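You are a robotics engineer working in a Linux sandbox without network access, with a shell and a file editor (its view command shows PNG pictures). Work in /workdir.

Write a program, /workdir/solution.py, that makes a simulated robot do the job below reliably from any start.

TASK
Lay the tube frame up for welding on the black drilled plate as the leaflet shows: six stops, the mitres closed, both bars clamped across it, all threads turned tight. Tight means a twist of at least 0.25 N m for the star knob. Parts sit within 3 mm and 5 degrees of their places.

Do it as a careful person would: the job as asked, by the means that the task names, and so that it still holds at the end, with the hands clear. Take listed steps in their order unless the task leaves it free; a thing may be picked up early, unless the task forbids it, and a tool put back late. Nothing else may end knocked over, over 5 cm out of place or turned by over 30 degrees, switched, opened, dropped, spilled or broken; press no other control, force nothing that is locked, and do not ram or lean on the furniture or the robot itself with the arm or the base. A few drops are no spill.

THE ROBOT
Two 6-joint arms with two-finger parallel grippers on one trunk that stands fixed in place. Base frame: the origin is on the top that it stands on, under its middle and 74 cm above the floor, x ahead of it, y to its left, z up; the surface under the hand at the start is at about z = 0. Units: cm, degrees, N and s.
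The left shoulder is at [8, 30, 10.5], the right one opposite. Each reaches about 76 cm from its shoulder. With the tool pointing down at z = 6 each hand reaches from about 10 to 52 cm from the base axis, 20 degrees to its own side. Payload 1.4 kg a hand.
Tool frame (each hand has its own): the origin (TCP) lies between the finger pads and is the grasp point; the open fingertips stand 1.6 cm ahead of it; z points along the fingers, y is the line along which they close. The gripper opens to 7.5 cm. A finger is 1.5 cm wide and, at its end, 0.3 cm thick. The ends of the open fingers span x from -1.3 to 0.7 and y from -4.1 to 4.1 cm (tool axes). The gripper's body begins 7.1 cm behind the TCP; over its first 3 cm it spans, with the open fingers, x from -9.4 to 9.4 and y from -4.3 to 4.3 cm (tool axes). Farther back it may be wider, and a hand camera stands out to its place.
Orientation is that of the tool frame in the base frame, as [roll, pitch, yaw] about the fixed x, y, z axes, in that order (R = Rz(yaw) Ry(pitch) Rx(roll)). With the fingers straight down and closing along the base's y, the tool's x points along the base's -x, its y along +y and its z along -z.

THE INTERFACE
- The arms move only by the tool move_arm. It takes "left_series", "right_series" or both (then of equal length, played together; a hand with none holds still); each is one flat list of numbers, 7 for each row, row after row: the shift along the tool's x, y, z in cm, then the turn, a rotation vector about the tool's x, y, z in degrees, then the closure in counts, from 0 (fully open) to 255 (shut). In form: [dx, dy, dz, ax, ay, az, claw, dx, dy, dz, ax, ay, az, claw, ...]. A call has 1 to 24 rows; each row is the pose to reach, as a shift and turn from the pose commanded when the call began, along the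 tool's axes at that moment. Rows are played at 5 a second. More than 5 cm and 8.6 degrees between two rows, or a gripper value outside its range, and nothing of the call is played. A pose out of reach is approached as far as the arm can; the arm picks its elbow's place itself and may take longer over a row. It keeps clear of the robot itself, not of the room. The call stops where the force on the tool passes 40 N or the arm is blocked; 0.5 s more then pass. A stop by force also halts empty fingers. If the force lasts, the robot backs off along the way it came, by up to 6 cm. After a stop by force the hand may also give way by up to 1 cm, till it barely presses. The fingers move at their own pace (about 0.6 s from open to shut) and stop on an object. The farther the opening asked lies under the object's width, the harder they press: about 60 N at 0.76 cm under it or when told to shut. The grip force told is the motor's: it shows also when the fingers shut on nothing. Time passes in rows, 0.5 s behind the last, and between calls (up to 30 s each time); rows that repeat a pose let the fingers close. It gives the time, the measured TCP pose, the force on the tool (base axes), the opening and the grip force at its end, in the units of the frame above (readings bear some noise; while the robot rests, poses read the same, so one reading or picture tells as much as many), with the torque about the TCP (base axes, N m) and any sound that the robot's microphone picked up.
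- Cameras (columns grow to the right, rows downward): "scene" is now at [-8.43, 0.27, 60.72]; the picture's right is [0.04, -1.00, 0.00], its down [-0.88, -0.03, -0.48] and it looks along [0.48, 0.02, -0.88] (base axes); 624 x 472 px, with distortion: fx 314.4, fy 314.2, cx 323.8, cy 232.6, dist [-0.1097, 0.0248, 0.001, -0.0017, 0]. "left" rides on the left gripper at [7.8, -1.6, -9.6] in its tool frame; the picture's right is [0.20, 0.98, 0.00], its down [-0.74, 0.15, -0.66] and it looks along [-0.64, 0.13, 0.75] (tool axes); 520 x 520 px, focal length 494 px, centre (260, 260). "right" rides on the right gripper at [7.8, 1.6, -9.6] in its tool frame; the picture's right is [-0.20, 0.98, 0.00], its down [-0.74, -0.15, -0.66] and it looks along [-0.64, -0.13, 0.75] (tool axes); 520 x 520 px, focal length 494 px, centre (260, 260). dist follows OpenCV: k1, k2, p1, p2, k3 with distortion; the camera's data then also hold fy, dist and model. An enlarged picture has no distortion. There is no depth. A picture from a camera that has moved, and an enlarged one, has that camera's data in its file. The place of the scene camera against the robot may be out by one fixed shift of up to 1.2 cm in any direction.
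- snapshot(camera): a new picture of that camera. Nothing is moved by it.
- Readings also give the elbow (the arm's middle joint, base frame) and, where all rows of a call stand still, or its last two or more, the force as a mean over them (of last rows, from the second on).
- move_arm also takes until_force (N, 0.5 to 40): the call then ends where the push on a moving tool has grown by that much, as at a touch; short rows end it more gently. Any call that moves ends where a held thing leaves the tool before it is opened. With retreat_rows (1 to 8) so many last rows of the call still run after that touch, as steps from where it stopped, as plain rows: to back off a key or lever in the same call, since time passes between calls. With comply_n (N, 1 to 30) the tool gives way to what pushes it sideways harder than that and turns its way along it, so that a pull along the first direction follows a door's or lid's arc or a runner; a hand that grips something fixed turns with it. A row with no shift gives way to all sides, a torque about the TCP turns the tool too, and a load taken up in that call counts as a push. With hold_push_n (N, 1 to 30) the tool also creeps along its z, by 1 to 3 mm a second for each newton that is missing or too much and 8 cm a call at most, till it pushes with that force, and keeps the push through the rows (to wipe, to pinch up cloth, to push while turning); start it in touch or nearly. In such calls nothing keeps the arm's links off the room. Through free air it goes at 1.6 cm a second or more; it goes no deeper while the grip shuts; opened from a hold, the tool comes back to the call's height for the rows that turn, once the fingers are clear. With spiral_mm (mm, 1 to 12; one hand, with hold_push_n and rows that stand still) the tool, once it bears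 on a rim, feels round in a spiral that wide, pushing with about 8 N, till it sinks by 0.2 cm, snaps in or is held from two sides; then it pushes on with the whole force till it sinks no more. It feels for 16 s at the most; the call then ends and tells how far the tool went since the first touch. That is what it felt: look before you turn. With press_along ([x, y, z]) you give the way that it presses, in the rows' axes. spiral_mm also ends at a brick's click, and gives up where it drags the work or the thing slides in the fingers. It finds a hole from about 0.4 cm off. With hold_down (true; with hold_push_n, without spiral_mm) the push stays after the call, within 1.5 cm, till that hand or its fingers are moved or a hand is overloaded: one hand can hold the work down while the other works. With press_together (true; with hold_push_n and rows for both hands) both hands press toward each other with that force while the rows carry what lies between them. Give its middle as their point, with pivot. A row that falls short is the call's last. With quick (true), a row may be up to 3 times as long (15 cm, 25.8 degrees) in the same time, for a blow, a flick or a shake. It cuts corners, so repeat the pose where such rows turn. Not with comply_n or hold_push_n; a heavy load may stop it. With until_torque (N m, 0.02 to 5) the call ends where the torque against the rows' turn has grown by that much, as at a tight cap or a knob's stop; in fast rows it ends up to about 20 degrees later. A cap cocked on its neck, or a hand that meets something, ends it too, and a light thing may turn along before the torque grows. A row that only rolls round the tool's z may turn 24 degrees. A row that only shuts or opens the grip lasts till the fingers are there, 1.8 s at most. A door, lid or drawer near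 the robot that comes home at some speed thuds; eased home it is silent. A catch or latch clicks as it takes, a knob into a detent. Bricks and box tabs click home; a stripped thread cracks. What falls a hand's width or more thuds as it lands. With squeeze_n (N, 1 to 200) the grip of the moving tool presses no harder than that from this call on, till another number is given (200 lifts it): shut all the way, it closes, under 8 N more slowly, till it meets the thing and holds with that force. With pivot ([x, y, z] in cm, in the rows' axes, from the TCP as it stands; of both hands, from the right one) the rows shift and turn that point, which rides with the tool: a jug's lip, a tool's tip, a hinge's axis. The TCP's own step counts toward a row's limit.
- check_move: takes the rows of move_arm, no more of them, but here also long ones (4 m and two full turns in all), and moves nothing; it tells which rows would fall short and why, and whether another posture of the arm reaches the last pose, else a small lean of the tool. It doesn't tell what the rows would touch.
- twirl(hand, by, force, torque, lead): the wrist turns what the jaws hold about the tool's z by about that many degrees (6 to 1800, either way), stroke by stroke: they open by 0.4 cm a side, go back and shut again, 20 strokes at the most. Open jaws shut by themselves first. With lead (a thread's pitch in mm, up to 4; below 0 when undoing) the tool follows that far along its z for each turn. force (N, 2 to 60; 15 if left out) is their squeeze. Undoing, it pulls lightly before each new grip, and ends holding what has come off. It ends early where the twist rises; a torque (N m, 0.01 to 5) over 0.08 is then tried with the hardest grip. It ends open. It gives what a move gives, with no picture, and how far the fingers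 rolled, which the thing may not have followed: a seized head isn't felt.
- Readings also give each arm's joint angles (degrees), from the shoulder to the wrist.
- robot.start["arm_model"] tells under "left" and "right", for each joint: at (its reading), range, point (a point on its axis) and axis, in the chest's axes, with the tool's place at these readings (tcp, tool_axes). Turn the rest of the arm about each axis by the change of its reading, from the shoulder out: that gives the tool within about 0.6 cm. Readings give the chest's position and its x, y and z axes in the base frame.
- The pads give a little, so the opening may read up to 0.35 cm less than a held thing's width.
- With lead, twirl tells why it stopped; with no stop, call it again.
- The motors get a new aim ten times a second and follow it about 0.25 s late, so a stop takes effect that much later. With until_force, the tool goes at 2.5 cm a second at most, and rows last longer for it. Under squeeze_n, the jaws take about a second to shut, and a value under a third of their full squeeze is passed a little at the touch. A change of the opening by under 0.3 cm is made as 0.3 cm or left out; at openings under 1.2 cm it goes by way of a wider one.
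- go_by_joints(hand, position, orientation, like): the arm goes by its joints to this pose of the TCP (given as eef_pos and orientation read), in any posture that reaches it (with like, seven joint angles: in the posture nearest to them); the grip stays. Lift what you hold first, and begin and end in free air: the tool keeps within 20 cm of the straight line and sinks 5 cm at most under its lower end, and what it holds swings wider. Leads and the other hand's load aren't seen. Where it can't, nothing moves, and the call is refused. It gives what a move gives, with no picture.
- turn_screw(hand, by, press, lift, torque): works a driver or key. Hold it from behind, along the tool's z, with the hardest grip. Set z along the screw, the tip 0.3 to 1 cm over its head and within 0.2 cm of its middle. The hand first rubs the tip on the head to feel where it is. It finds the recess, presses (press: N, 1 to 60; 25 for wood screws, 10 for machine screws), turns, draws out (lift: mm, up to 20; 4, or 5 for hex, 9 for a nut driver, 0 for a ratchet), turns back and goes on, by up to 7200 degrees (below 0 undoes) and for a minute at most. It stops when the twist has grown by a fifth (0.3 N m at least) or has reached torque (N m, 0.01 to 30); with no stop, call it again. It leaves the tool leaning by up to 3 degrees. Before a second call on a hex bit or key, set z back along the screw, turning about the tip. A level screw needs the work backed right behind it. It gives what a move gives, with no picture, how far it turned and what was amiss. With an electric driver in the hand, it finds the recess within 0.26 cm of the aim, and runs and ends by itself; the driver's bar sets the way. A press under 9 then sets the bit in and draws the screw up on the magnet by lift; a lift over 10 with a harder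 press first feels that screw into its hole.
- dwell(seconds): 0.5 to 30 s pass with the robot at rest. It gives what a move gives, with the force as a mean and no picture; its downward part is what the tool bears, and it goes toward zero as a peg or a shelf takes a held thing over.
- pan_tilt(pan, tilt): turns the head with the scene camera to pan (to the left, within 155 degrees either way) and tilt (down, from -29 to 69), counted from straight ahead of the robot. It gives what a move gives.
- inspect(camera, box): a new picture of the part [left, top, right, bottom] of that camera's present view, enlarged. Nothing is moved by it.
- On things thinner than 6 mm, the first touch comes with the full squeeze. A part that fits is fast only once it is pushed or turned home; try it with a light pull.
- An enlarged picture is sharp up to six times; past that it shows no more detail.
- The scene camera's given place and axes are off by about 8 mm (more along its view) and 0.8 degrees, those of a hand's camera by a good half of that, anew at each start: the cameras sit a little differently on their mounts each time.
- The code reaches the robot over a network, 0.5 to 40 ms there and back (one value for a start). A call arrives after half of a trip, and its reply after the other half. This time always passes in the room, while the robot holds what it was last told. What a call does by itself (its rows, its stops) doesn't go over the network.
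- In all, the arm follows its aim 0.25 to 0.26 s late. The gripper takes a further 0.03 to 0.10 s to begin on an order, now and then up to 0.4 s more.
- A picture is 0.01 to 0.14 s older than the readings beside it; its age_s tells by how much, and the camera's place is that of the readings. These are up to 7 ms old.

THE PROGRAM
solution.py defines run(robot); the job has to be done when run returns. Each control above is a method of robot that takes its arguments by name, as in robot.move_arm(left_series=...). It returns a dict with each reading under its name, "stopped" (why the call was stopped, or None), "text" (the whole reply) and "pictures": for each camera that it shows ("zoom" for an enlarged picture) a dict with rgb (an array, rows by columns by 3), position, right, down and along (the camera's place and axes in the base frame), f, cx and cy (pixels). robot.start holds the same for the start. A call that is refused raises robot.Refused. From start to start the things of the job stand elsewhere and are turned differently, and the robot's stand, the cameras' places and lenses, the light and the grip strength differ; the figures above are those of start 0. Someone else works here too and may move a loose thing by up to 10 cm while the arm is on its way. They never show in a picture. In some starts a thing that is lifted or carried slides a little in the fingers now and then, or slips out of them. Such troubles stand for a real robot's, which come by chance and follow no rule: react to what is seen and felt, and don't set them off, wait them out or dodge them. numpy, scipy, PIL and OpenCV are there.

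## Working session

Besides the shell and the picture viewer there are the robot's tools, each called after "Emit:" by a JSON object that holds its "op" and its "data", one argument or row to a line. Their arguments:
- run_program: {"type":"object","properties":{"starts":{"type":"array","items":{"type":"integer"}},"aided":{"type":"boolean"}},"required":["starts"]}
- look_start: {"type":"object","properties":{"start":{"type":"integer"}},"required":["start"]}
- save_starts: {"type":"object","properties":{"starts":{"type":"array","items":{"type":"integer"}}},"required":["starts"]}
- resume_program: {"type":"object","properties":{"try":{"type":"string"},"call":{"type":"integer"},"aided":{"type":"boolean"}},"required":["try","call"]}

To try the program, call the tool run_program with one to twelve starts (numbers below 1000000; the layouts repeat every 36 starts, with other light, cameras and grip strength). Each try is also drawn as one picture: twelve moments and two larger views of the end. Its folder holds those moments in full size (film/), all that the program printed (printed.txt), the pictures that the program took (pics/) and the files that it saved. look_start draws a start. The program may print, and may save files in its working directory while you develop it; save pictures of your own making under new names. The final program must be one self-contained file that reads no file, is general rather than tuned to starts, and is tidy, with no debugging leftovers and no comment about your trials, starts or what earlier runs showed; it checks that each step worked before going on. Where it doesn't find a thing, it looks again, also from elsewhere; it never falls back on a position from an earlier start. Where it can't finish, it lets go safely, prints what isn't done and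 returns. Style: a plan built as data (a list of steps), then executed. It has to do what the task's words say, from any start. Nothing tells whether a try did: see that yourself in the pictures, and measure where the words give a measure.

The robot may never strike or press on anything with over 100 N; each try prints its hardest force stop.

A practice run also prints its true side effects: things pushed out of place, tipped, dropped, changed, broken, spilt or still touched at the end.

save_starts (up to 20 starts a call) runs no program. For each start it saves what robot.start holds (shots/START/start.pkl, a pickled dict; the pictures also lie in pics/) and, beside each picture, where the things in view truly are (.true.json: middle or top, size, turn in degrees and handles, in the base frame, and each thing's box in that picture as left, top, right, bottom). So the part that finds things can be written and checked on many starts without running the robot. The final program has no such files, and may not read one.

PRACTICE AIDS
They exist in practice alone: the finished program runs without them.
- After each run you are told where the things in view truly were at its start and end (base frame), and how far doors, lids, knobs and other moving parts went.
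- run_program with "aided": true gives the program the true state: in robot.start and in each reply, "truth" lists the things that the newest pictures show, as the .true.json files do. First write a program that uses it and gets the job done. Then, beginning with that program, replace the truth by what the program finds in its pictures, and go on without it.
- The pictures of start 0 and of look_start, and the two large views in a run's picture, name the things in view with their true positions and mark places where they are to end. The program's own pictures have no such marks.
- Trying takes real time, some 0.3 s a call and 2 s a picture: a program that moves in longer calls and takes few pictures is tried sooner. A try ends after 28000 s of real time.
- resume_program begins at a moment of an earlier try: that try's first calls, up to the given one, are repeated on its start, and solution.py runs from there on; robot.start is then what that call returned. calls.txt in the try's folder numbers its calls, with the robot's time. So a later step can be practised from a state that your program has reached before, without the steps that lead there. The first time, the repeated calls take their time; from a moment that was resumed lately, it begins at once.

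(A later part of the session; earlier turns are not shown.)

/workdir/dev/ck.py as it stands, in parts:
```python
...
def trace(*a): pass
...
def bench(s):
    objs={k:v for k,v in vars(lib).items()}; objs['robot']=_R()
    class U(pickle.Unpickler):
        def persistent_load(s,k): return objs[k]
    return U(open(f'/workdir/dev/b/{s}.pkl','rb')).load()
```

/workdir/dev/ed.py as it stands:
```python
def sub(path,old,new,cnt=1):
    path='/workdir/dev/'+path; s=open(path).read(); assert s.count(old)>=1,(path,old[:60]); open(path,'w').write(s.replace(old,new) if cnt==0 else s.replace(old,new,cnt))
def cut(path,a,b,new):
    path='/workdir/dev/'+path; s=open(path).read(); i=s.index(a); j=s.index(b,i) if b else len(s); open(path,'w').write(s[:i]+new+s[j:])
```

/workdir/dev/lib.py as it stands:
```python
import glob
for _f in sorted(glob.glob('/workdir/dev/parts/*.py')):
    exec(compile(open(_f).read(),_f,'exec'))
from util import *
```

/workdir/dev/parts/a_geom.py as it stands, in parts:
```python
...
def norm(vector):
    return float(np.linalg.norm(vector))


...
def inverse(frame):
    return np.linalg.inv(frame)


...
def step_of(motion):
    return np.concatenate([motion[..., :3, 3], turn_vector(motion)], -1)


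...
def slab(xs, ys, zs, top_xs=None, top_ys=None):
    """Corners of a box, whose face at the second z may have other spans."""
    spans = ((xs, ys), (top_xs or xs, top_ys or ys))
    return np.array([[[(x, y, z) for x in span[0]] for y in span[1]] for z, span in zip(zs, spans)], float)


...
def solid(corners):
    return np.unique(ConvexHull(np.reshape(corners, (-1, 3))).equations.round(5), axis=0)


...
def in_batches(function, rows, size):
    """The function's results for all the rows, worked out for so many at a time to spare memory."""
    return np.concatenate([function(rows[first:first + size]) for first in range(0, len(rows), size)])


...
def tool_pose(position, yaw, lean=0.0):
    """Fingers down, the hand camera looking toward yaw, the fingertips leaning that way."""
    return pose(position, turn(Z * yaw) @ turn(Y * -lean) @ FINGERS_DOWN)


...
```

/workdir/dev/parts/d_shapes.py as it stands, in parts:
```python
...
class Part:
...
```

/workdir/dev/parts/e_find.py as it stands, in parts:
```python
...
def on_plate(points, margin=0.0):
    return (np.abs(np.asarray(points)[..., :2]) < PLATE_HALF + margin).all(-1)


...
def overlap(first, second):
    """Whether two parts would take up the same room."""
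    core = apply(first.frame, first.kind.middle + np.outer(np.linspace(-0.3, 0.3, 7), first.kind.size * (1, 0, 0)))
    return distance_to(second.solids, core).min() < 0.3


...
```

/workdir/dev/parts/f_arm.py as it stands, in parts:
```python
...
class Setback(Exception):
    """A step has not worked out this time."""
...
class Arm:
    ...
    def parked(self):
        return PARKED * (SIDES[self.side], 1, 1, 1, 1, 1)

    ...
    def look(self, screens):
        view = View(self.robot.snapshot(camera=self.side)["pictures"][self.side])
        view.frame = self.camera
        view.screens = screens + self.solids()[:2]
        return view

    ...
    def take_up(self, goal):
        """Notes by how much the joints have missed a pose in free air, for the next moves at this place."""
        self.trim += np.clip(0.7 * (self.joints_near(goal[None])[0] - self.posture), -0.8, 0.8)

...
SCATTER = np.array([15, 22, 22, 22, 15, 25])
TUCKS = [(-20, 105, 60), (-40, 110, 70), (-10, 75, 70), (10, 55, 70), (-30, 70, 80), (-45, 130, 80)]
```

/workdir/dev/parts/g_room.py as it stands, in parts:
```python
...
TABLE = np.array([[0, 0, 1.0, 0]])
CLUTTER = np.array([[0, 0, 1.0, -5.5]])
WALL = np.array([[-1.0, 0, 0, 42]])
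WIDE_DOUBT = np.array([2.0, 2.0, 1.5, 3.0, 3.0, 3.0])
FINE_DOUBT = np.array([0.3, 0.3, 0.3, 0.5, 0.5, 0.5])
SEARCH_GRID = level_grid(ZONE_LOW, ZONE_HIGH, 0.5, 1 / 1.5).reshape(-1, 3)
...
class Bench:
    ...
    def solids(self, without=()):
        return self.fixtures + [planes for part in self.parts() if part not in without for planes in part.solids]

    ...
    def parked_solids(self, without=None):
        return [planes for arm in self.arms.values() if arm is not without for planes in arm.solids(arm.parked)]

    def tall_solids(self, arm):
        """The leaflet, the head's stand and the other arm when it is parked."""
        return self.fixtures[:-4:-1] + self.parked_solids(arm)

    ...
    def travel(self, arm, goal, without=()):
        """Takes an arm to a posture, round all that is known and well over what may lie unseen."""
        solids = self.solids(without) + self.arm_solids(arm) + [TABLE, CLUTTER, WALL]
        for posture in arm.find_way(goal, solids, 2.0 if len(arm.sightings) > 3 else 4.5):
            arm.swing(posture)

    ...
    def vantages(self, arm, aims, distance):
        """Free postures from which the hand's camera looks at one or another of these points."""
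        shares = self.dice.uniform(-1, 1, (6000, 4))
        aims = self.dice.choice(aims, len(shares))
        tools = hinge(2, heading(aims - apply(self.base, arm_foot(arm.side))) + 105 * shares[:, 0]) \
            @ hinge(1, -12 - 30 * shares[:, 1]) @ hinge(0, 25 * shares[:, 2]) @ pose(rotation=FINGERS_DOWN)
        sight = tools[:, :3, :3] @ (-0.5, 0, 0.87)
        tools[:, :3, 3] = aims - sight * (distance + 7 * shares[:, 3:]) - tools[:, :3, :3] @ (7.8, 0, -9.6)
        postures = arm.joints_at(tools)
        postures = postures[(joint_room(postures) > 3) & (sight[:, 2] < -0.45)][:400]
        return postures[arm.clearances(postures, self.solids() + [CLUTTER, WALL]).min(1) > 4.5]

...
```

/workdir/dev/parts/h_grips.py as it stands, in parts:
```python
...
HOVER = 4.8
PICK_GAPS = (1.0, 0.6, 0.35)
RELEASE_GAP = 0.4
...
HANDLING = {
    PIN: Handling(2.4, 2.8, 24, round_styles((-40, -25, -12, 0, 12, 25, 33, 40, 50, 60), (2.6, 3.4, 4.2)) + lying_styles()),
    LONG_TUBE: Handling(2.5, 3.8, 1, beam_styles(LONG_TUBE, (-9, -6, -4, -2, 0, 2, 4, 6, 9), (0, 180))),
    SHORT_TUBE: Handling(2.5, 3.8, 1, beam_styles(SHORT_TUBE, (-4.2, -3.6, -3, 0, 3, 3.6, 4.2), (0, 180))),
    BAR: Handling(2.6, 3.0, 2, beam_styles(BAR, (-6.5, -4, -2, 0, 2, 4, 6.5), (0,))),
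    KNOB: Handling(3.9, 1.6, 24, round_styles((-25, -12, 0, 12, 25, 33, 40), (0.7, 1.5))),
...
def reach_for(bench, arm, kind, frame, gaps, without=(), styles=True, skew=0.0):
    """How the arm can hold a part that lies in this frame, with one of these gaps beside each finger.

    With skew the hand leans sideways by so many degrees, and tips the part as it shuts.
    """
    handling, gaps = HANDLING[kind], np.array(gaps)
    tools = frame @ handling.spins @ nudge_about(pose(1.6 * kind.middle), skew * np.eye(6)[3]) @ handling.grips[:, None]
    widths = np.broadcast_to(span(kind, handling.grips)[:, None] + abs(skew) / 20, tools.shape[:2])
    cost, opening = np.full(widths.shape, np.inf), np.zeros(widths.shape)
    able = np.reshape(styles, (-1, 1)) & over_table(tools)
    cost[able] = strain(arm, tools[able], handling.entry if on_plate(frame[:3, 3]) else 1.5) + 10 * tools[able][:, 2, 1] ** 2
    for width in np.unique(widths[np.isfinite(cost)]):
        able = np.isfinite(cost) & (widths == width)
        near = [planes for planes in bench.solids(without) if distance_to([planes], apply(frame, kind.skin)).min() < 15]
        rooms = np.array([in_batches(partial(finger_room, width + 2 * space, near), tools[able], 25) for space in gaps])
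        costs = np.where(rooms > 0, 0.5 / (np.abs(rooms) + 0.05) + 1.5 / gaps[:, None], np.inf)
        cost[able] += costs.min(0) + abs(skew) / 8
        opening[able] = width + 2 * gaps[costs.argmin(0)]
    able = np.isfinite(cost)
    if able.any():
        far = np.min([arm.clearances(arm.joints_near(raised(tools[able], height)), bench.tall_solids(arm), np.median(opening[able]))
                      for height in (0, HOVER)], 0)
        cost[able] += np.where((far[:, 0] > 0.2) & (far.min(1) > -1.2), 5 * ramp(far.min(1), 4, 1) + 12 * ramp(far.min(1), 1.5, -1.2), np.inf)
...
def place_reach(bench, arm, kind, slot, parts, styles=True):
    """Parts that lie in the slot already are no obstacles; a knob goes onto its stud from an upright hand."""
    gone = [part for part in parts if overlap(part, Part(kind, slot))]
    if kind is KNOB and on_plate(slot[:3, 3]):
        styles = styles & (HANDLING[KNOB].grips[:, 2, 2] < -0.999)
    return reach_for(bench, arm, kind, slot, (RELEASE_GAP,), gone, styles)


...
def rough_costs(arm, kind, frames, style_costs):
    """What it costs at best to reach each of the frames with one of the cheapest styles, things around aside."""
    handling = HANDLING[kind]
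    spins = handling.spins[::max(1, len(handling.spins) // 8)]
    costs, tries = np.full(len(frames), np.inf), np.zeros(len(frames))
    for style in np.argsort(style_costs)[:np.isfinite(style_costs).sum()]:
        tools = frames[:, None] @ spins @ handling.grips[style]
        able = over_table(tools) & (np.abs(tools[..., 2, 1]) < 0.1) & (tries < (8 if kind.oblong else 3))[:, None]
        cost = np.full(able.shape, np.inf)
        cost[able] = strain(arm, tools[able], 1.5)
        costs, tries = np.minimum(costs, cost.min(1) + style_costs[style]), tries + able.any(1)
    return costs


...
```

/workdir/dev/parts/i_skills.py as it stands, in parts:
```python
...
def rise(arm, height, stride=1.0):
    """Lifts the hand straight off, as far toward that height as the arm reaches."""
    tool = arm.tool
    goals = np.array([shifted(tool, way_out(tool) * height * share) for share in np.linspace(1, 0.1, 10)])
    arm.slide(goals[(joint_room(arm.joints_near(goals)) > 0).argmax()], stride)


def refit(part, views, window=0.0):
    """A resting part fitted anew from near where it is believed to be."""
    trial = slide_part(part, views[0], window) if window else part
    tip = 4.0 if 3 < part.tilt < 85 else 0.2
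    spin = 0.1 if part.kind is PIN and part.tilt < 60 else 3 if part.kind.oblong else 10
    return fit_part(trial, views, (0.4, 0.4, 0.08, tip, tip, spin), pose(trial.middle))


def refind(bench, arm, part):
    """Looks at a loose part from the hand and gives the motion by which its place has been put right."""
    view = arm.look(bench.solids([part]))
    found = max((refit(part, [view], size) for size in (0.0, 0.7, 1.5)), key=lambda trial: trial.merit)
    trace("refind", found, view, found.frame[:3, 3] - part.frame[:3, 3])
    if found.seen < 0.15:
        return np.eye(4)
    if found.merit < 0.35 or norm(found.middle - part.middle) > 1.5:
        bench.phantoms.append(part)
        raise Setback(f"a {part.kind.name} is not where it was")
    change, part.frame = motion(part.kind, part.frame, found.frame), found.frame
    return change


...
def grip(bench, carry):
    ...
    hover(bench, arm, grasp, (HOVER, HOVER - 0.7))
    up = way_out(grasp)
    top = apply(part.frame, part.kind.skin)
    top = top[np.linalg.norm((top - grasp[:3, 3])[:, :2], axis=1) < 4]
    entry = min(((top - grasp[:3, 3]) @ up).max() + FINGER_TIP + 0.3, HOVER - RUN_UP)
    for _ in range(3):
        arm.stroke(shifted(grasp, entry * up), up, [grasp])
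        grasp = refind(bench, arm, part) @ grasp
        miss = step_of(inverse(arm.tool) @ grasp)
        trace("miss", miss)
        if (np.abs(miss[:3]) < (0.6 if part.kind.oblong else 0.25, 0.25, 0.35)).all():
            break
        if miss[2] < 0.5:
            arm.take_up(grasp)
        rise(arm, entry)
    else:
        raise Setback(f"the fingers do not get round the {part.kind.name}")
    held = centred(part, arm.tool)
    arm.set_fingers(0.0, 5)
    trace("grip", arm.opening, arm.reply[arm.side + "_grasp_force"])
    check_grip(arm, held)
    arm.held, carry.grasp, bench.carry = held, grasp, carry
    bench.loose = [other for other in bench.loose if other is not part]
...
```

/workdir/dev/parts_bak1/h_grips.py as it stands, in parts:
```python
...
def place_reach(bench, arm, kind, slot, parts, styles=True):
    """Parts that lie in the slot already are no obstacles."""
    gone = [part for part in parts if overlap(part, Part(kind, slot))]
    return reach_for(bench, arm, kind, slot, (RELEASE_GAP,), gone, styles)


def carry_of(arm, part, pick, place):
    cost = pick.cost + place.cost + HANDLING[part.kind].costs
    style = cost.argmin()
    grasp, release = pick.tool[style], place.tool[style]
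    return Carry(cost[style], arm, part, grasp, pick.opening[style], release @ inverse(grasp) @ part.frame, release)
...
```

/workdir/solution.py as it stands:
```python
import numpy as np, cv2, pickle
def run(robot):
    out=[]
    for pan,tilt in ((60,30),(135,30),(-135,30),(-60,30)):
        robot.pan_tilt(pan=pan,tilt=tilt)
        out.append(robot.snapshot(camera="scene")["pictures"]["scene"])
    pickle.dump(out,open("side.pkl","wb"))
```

View /tmp/m.png

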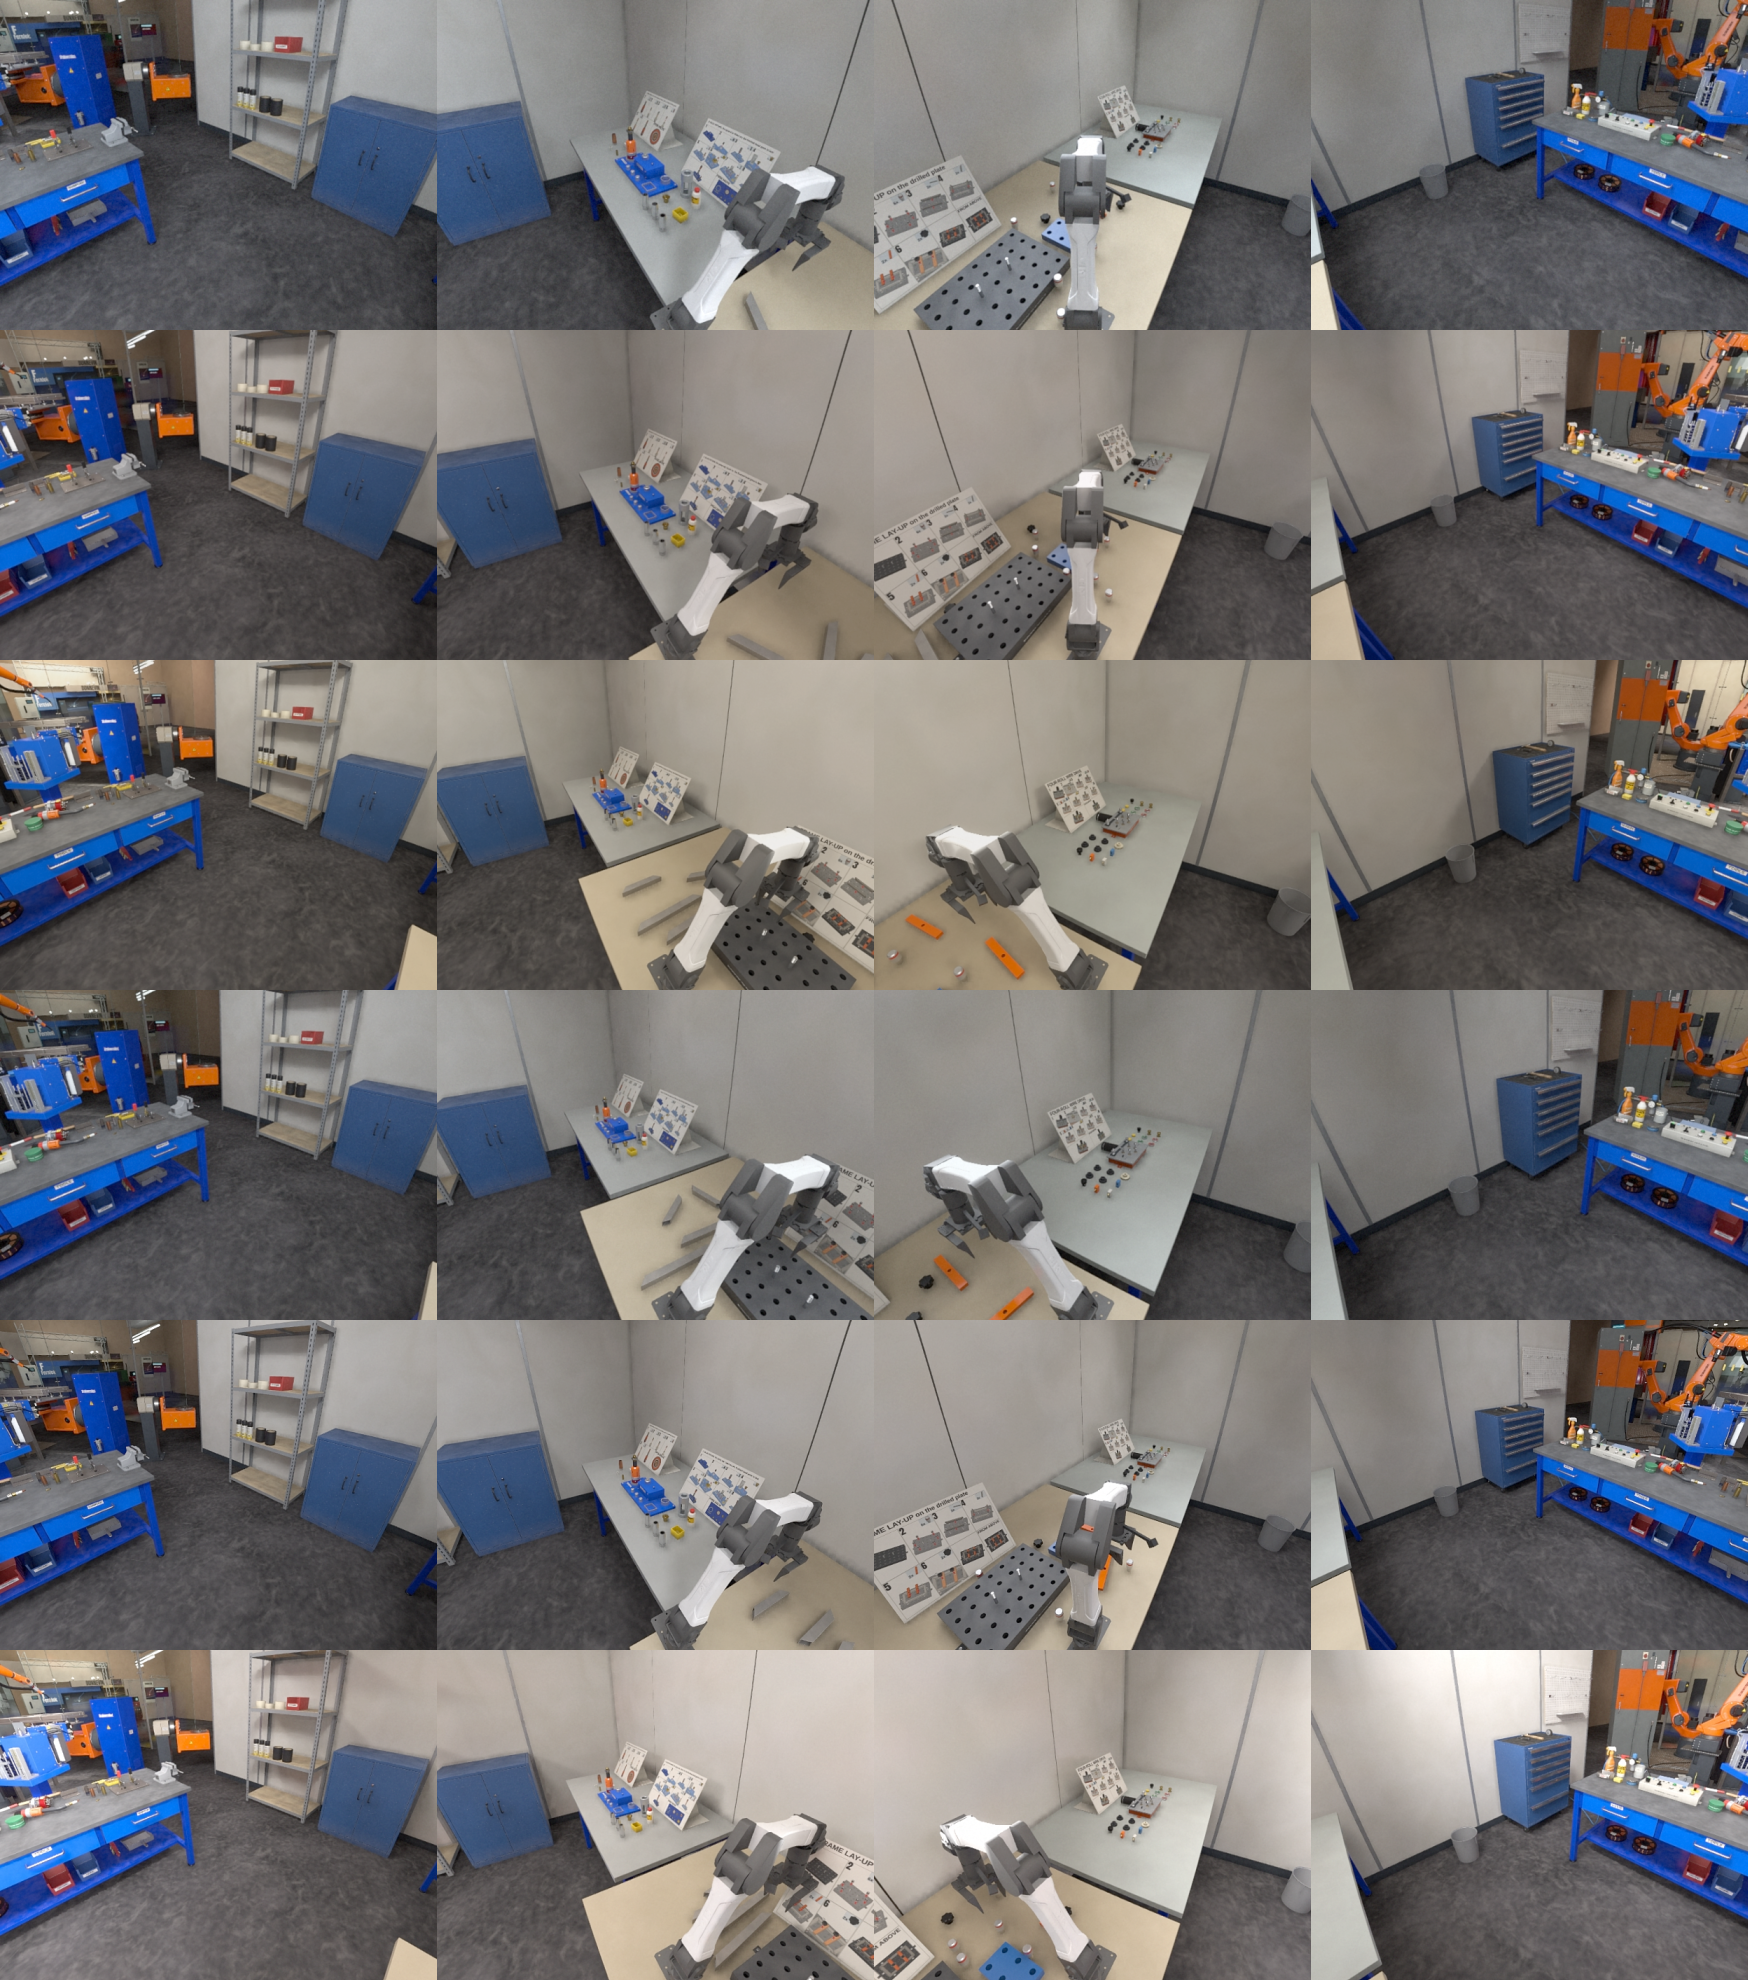

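```bash
cd /workdir/dev; python3 - <<'E'
from ed import *
sub('parts/g_room.py','''WALL = np.array([[-1.0, 0, 0, 42]])
''','''WALL = np.array([[-1.0, 0, 0, 42]])
NEXT_TABLES = [solid(slab((-36, 60), (75 * sign, 200 * sign), (-5, 30))) for sign in (-1, 1)]
''')
sub('parts/g_room.py','''        """The leaflet, the head's stand and the other arm when it is parked."""
        return self.fixtures[:-4:-1] + self.parked_solids(arm)''','''        """The leaflet, the head's stand, what may stand on the next tables, and the other arm when it is parked."""
        return self.fixtures[:-4:-1] + NEXT_TABLES + self.parked_solids(arm)''')
sub('parts/g_room.py',"[TABLE, CLUTTER, WALL]","[TABLE, CLUTTER, WALL, *NEXT_TABLES]")
sub('parts/g_room.py',"self.solids() + [CLUTTER, WALL]).min(1)","self.solids() + [CLUTTER, WALL, *NEXT_TABLES]).min(1)")
sub('parts/f_arm.py',"(-30, 70, 80), (-45, 130, 80)]","(-30, 70, 80), (-45, 130, 80), (0, 40, 60)]")
cut('parts/i_skills.py','def refind(','    change, part.frame','''def refind(bench, arm, part):
    """Looks at a loose part from the hand and gives the motion by which its place has been put right."""
    view = arm.look(bench.solids([part]))
    trials = [refit(part, [view], window) for window in (0.0, 0.7, 1.5)]
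    found = max(trials, key=lambda trial: trial.support + 0.15 * (trial.colour + trial.ends) - 0.05 * norm(trial.middle - part.middle))
    trace("refind", found, view, found.frame[:3, 3] - part.frame[:3, 3])
    if found.seen < 0.15:
        return np.eye(4)
    if found.support + 0.2 * found.colour < 0.68 or norm(found.middle - part.middle) > 1.5:
        bench.phantoms.append(part)
        raise Setback(f"a {part.kind.name} is not where it was")
''')
cut('parts/i_skills.py','        miss = step_of(inverse(arm.tool) @ grasp)','        rise(arm, entry)','''        across = grasp[:3, 1]
        miss = (arm.tool - grasp)[:3, 3] @ np.column_stack([np.cross(across, up), across, up])
        trace("miss", miss)
        if (np.abs(miss) < (0.6 if part.kind.oblong else 0.3, 0.25, 0.35)).all():
            break
        if miss[2] < 0.5:
            arm.take_up(grasp)
''')
sub('parts/h_grips.py',"PICK_GAPS = (1.0, 0.6, 0.35)","PICK_GAPS = (1.4, 0.85, 0.55, 0.35)")
sub('parts/h_grips.py',"""    handling, gaps = HANDLING[kind], np.array(gaps)
""","""    handling = HANDLING[kind]
""")
cut('parts/h_grips.py',"        rooms = np.array([in_batches","    able = np.isfinite(cost)\n    if able.any():\n        far","""        spaces = np.minimum(gaps, (FULL_OPENING - width) / 2)
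        rooms = np.array([in_batches(partial(finger_room, width + 2 * space, near), tools[able], 25) for space in spaces])
        costs = np.where(rooms > 0, 0.5 / (np.abs(rooms) + 0.05) + 1.5 / spaces[:, None], np.inf)
        cost[able] += costs.min(0) + abs(skew) / 8
        opening[able] = width + 2 * spaces[costs.argmin(0)]
""")
sub('parts/h_grips.py','''    """Parts that lie in the slot already are no obstacles; a knob goes onto its stud from an upright hand."""
    gone = [part for part in parts if overlap(part, Part(kind, slot))]
    if kind is KNOB and on_plate(slot[:3, 3]):
        styles = styles & (HANDLING[KNOB].grips[:, 2, 2] < -0.999)
''','''    """Parts that lie in the slot already are no obstacles.

    A knob goes onto its stud from an upright hand, a beam from one whose camera looks down on it.
    """
    gone = [part for part in parts if overlap(part, Part(kind, slot))]
    if kind is not PIN and on_plate(slot[:3, 3]):
        upright, forward_lean = -HANDLING[kind].grips[:, 2, 2], HANDLING[kind].grips[:, 2, 0]
        styles = styles & (upright > 0.999 if kind is KNOB else forward_lean < 0.4)
''')
E
python3 -c "
from lib import *
print(tool_pose((0,0,0),0,30)[:3,:3])"; grep -h "refind" ../runs/034_start*/trace.txt | awk '{for(i=1;i<=NF;i++) if($i~/^s[01]\./){s=substr($i,2); c=substr($(i+1),2); if (s+0.2*c<0.85) print}}' | cut -c1-100;  T(){ grep -v "stops so far: [0-9]'\]" ../runs/034_start$1/trace.txt | grep -vE "^\[[0-9]+\] (holes|ends|push|TEXT check|head|pano|stock|truth)" | awk -F'[][]' -v a=$2 -v b=$3 '$2>=a && $2<=b' | cut -c1-${4:-210}; }; T 3 195 300 330
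```

```text
[[-0.866  0.     0.5  ]
 [ 0.     1.     0.   ]
 [-0.5    0.    -0.866]]
[524] refind star k m0.50 s0.50 c0.98 v1.00 #147 [0.39 0.04 0.1 ]
[237] refind stop p m0.00 s0.00 c0.50 v0.00 #29 [0. 0. 0.]
[256] refind stop p m0.58 s0.60 c0.97 v0.82 #31 [-1.02  0.95  0.03]
[707] refind star k m0.36 s0.36 c1.00 v1.00 #192 [-0.29 -0.5  -0.03]
[711] refind star k m0.61 s0.61 c0.90 v1.00 #193 [-0.06  0.44 -0.13]
[714] refind star k m0.55 s0.55 c0.89 v1.00 #194 [ 0.04 -0.01  0.04]
[175] refind stop p m0.39 s0.56 c0.50 v1.00 #24 [-1.02  0.84 -0.02]
[178] refind stop p m0.39 s0.55 c0.50 v1.00 #25 [-0.86  0.06  0.04]
[181] refind stop p m0.33 s0.46 c0.50 v1.00 #26 [0.54 0.3  0.04]
[670] refind star k m0.00 s0.00 c0.50 v0.00 #168 [0. 0. 0.]
[863] refind star k m0.00 s0.00 c0.00 v1.00 #229 [0. 0. 0.]
[360] refind short  m0.53 s0.67 c0.65 v1.00 #93 [ 0.07  0.08 -0.01]
[196] TEXT move_arm ["right hand out of reach, approached as far as the arm can: row 7 (row 7: the arm would meet the robot's body; short by 0.5 cm and 5.0 degrees)"]
[196] SETBACK the right arm was stopped: out of reach
[200] TEXT move_arm ["right hand out of reach, approached as far as the arm can: row 1 (row 1: the arm would meet the robot's body; short by 0.5 cm and 0.0 degrees)"]
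[200] SETBACK the right arm was stopped: out of reach
[203] TEXT move_arm ["right hand out of reach, approached as far as the arm can: row 1 (row 1: the arm would meet the robot's body; short by 1.1 cm and 1.0 degrees)"]
[203] SETBACK the right arm was stopped: out of reach
[206] TEXT move_arm ["right hand out of reach, approached as far as the arm can: row 1 (row 1: the arm would meet the robot's body; short by 1.3 cm and 1.0 degrees)"]
[206] SETBACK the right arm was stopped: out of reach
[229] STEP 4 set the six stops 448.10 458.80
[229] carry stop pin right None 79.93 [-17.21 -23.51   1.2 ] [-32.32  21.04   1.2 ] [-52. -20. 150.  62.   8. -32.] [ 89.  21. 104.  24.  11.  21.] 7.40
[232] TEXT move_arm ["right hand out of reach, approached as far as the arm can: row 8 (row 8: the arm would meet the robot's body; short by 1.5 cm and 2.0 degrees)"]
[232] SETBACK the right arm was stopped: out of reach
[255] STEP 4 set the six stops 494.60 504.70
[255] carry stop pin right None 95.99 [-17.22 -23.52   1.2 ] [-32.32  21.04   1.2 ] [-52. -20. 150.  62.   8. -32.] [ 89.  21. 104.  24.  11.  21.] 7.40
[258] TEXT move_arm ["right hand out of reach, approached as far as the arm can: row 8 (row 8: the arm would meet the robot's body; short by 1.6 cm and 2.0 degrees)"]
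[258] SETBACK the right arm was stopped: out of reach
[281] STEP 4 set the six stops 541.30 551.40
[281] carry stop pin right None 111.92 [-17.22 -23.52   1.2 ] [-32.32  21.04   1.2 ] [-52. -20. 150.  62.   8. -32.] [ 89.  21. 104.  24.  11.  21.] 7.40
[284] TEXT move_arm ["right hand out of reach, approached as far as the arm can: row 8 (row 8: the arm would meet the robot's body; short by 1.4 cm and 2.0 degrees)"]
[284] SETBACK the right arm was stopped: out of reach
```

```bash
cd /workdir/dev; sed -n '192,210p' ../runs/034_start3/calls.txt | tr '\n' ';'; grep -h "out of reach, appr" ../runs/0[23]*/trace.txt | sed 's/.*arm can: //' | cut -c1-260 | sort | uniq -c | sort -rn | head -20; T(){ grep -v "stops so far: [0-9]'\]" ../runs/034_start$1/trace.txt | grep -vE "^\[[0-9]+\] (holes|ends|push|TEXT check|head|pano|stock)" | awk -F'[][]' -v a=$2 -v b=$3 '$2>=a && $2<=b' | cut -c1-${4:-210}; };  grep -B8 -A0 "left the tool" ../runs/034_start18/trace.txt | cut -c1-200 | head -12; grep -h "left the tool" ../runs/0*/trace.txt | grep SETB | cut -c1-100; grep -l "left the tool" ../runs/0*/trace.txt; grep -h "does not hold" ../runs/0*/trace.txt | head; grep " refind star" ../runs/034_start*/trace.txt | grep -E "#(147|192|193|194) "
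```

```text
192 420.7 s move_arm;193 420.7 s snapshot;194 431.4 s move_arm;195 436.8 s move_arm;196 438.7 s move_arm;197 439.6 s move_arm;198 440.3 s go_by_joints;199 441.2 s move_arm;200 442.0 s move_arm;201 442.9 s move_arm;202 443.8 s move_arm;203 444.6 s move_arm;204 445.5 s move_arm;205 446.4 s move_arm;206 447.2 s move_arm;207 448.1 s move_arm;208 449.0 s move_arm;209 450.6 s move_arm;210 451.4 s go_by_joints;      2 row 8 (row 8: the arm would meet the robot's body; short by 1.4 cm and 2.0 degrees)"]
      1 row 9 (row 9: the arm would meet the robot's body; short by 0.5 cm and 0.0 degrees)"]
      1 row 8 (row 8: the arm would meet the robot's body; short by 1.6 cm and 2.0 degrees)"]
      1 row 8 (row 8: the arm would meet the robot's body; short by 1.5 cm and 2.0 degrees)"]
      1 row 7 (row 7: the arm would meet the robot's body; short by 0.9 cm and 6.0 degrees)"]
      1 row 7 (row 7: the arm would meet the robot's body; short by 0.5 cm and 5.0 degrees)"]
      1 row 23 (row 23: the arm would meet the robot's body; short by 0.8 cm and 5.0 degrees)"]
      1 row 1 (row 1: the arm would meet the robot's body; short by 1.3 cm and 1.0 degrees)"]
      1 row 1 (row 1: the arm would meet the robot's body; short by 1.1 cm and 1.0 degrees)"]
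      1 row 1 (row 1: the arm would meet the robot's body; short by 0.5 cm and 0.0 degrees)"]
      1 row 1 (row 1: the arm can't take that pose from this posture; short by 0.0 cm and 4.0 degrees)"]
[322] STEP 6 true up the long tubes 618.30 456.60
[322] STEP 7 lay the short tubes 618.30 456.60
[322] carry short tube left 1 12.23 [-3.51 48.09 -0.01] [ 0.   12.45  4.5 ] [ 37.  11. 115.  34.  -4. -11.] [-28.  11. 104.  47.   8.  26.] 4.50
[325] refind short  m0.76 s1.00 c0.93 v0.50 #77 [ 0.14  0.05 -0.1 ]
[326] TEXT check_move ['every row is in reach']
[329] refind short  m0.76 s0.97 c0.94 v0.59 #78 [-0.01  0.03  0.06]
[329] miss [-0.14  0.06 -0.22  0.2  -0.13  0.31]
[330] grip 2.47 53.50
[332] TEXT move_arm ['stopped in row 1 (left hand): the held thing left the tool; the commanded pose is now the measured one']
[332] SETBACK the left arm was stopped: stopped in row 1 (left hand): the held thing left the tool; the commanded pose is now the measured one
[332] SETBACK the left arm was stopped: stopped in row 1 (left hand): the held thing left the tool; 
[204] SETBACK the right arm was stopped: stopped in row 6 (right hand): the held thing left the tool
../runs/034_start18/trace.txt
../runs/034_start28/trace.txt
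../runs/034_start12/trace.txt:[524] refind star k m0.50 s0.50 c0.98 v1.00 #147 [0.39 0.04 0.1 ]
../runs/034_start18/trace.txt:[707] refind star k m0.36 s0.36 c1.00 v1.00 #192 [-0.29 -0.5  -0.03]
../runs/034_start18/trace.txt:[711] refind star k m0.61 s0.61 c0.90 v1.00 #193 [-0.06  0.44 -0.13]
../runs/034_start18/trace.txt:[714] refind star k m0.55 s0.55 c0.89 v1.00 #194 [ 0.04 -0.01  0.04]
```

```bash
cd /workdir/dev; ls; cat build.sh; wc -l parts/*; cat expA.py; cat expB.py
```

```text
b
body.py
build.sh
cal1.py
cal2.py
cal3.py
cal4.py
cal5.py
cal6.py
ck.py
crop.py
ed.py
exp1.py
exp10.py
exp11.py
exp12.py
exp2.py
exp3.py
exp4.py
exp5.py
exp6.py
exp7.py
exp8.py
exp9.py
expA.py
expB.py
expK.py
expS.py
exph.py
fb.py
harness.py
keep.py
kin0.py
lag.py
lib.py
mock.py
mont.py
pano.py
parts
parts_bak1
parts_bak2
parts_bak3
parts_bak4
plan2.py
plansim.py
plantest.py
srch.py
srch2.py
survlib.py
t1.py
tr.py
util.py
vw.py
why.py
why2.py
wind.py
#!/bin/bash
# usage: build.sh [experiment file]
cd /workdir/dev; cat parts/*.py $@ > ../solution.py; python3 -c "import ast;ast.parse(open('/workdir/solution.py').read())"; wc -l ../solution.py
   289 parts/a_geom.py
   152 parts/b_view.py
   131 parts/c_plate.py
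   213 parts/d_shapes.py
   161 parts/e_find.py
   331 parts/f_arm.py
   202 parts/g_room.py
   292 parts/h_grips.py
   517 parts/i_skills.py
   222 parts/j_plan.py
  2510 total

MOST_SETBACKS=8
def _lens(b):
    trace('winding',[[len(winding_tools(b,a,s)) for a in b.arms.values()] for s in STUDS])
PLAN[13]=Step('skip',_lens)
_run=run
def run(robot): guarded(_run,Proxy(robot))
MOST_SETBACKS=4
def main(robot):
    b=restore(robot,'/workdir/runs/021_start0/ck_451.pkl')
    b.tight=set(); b.phantoms=[]; b.carry=None
    for a in b.arms.values(): a.adrift=False
    survey(b)
    print([s.aim for s in execute(b,8)]); stand_down(b)
def run(robot): guarded(main,robot)
```

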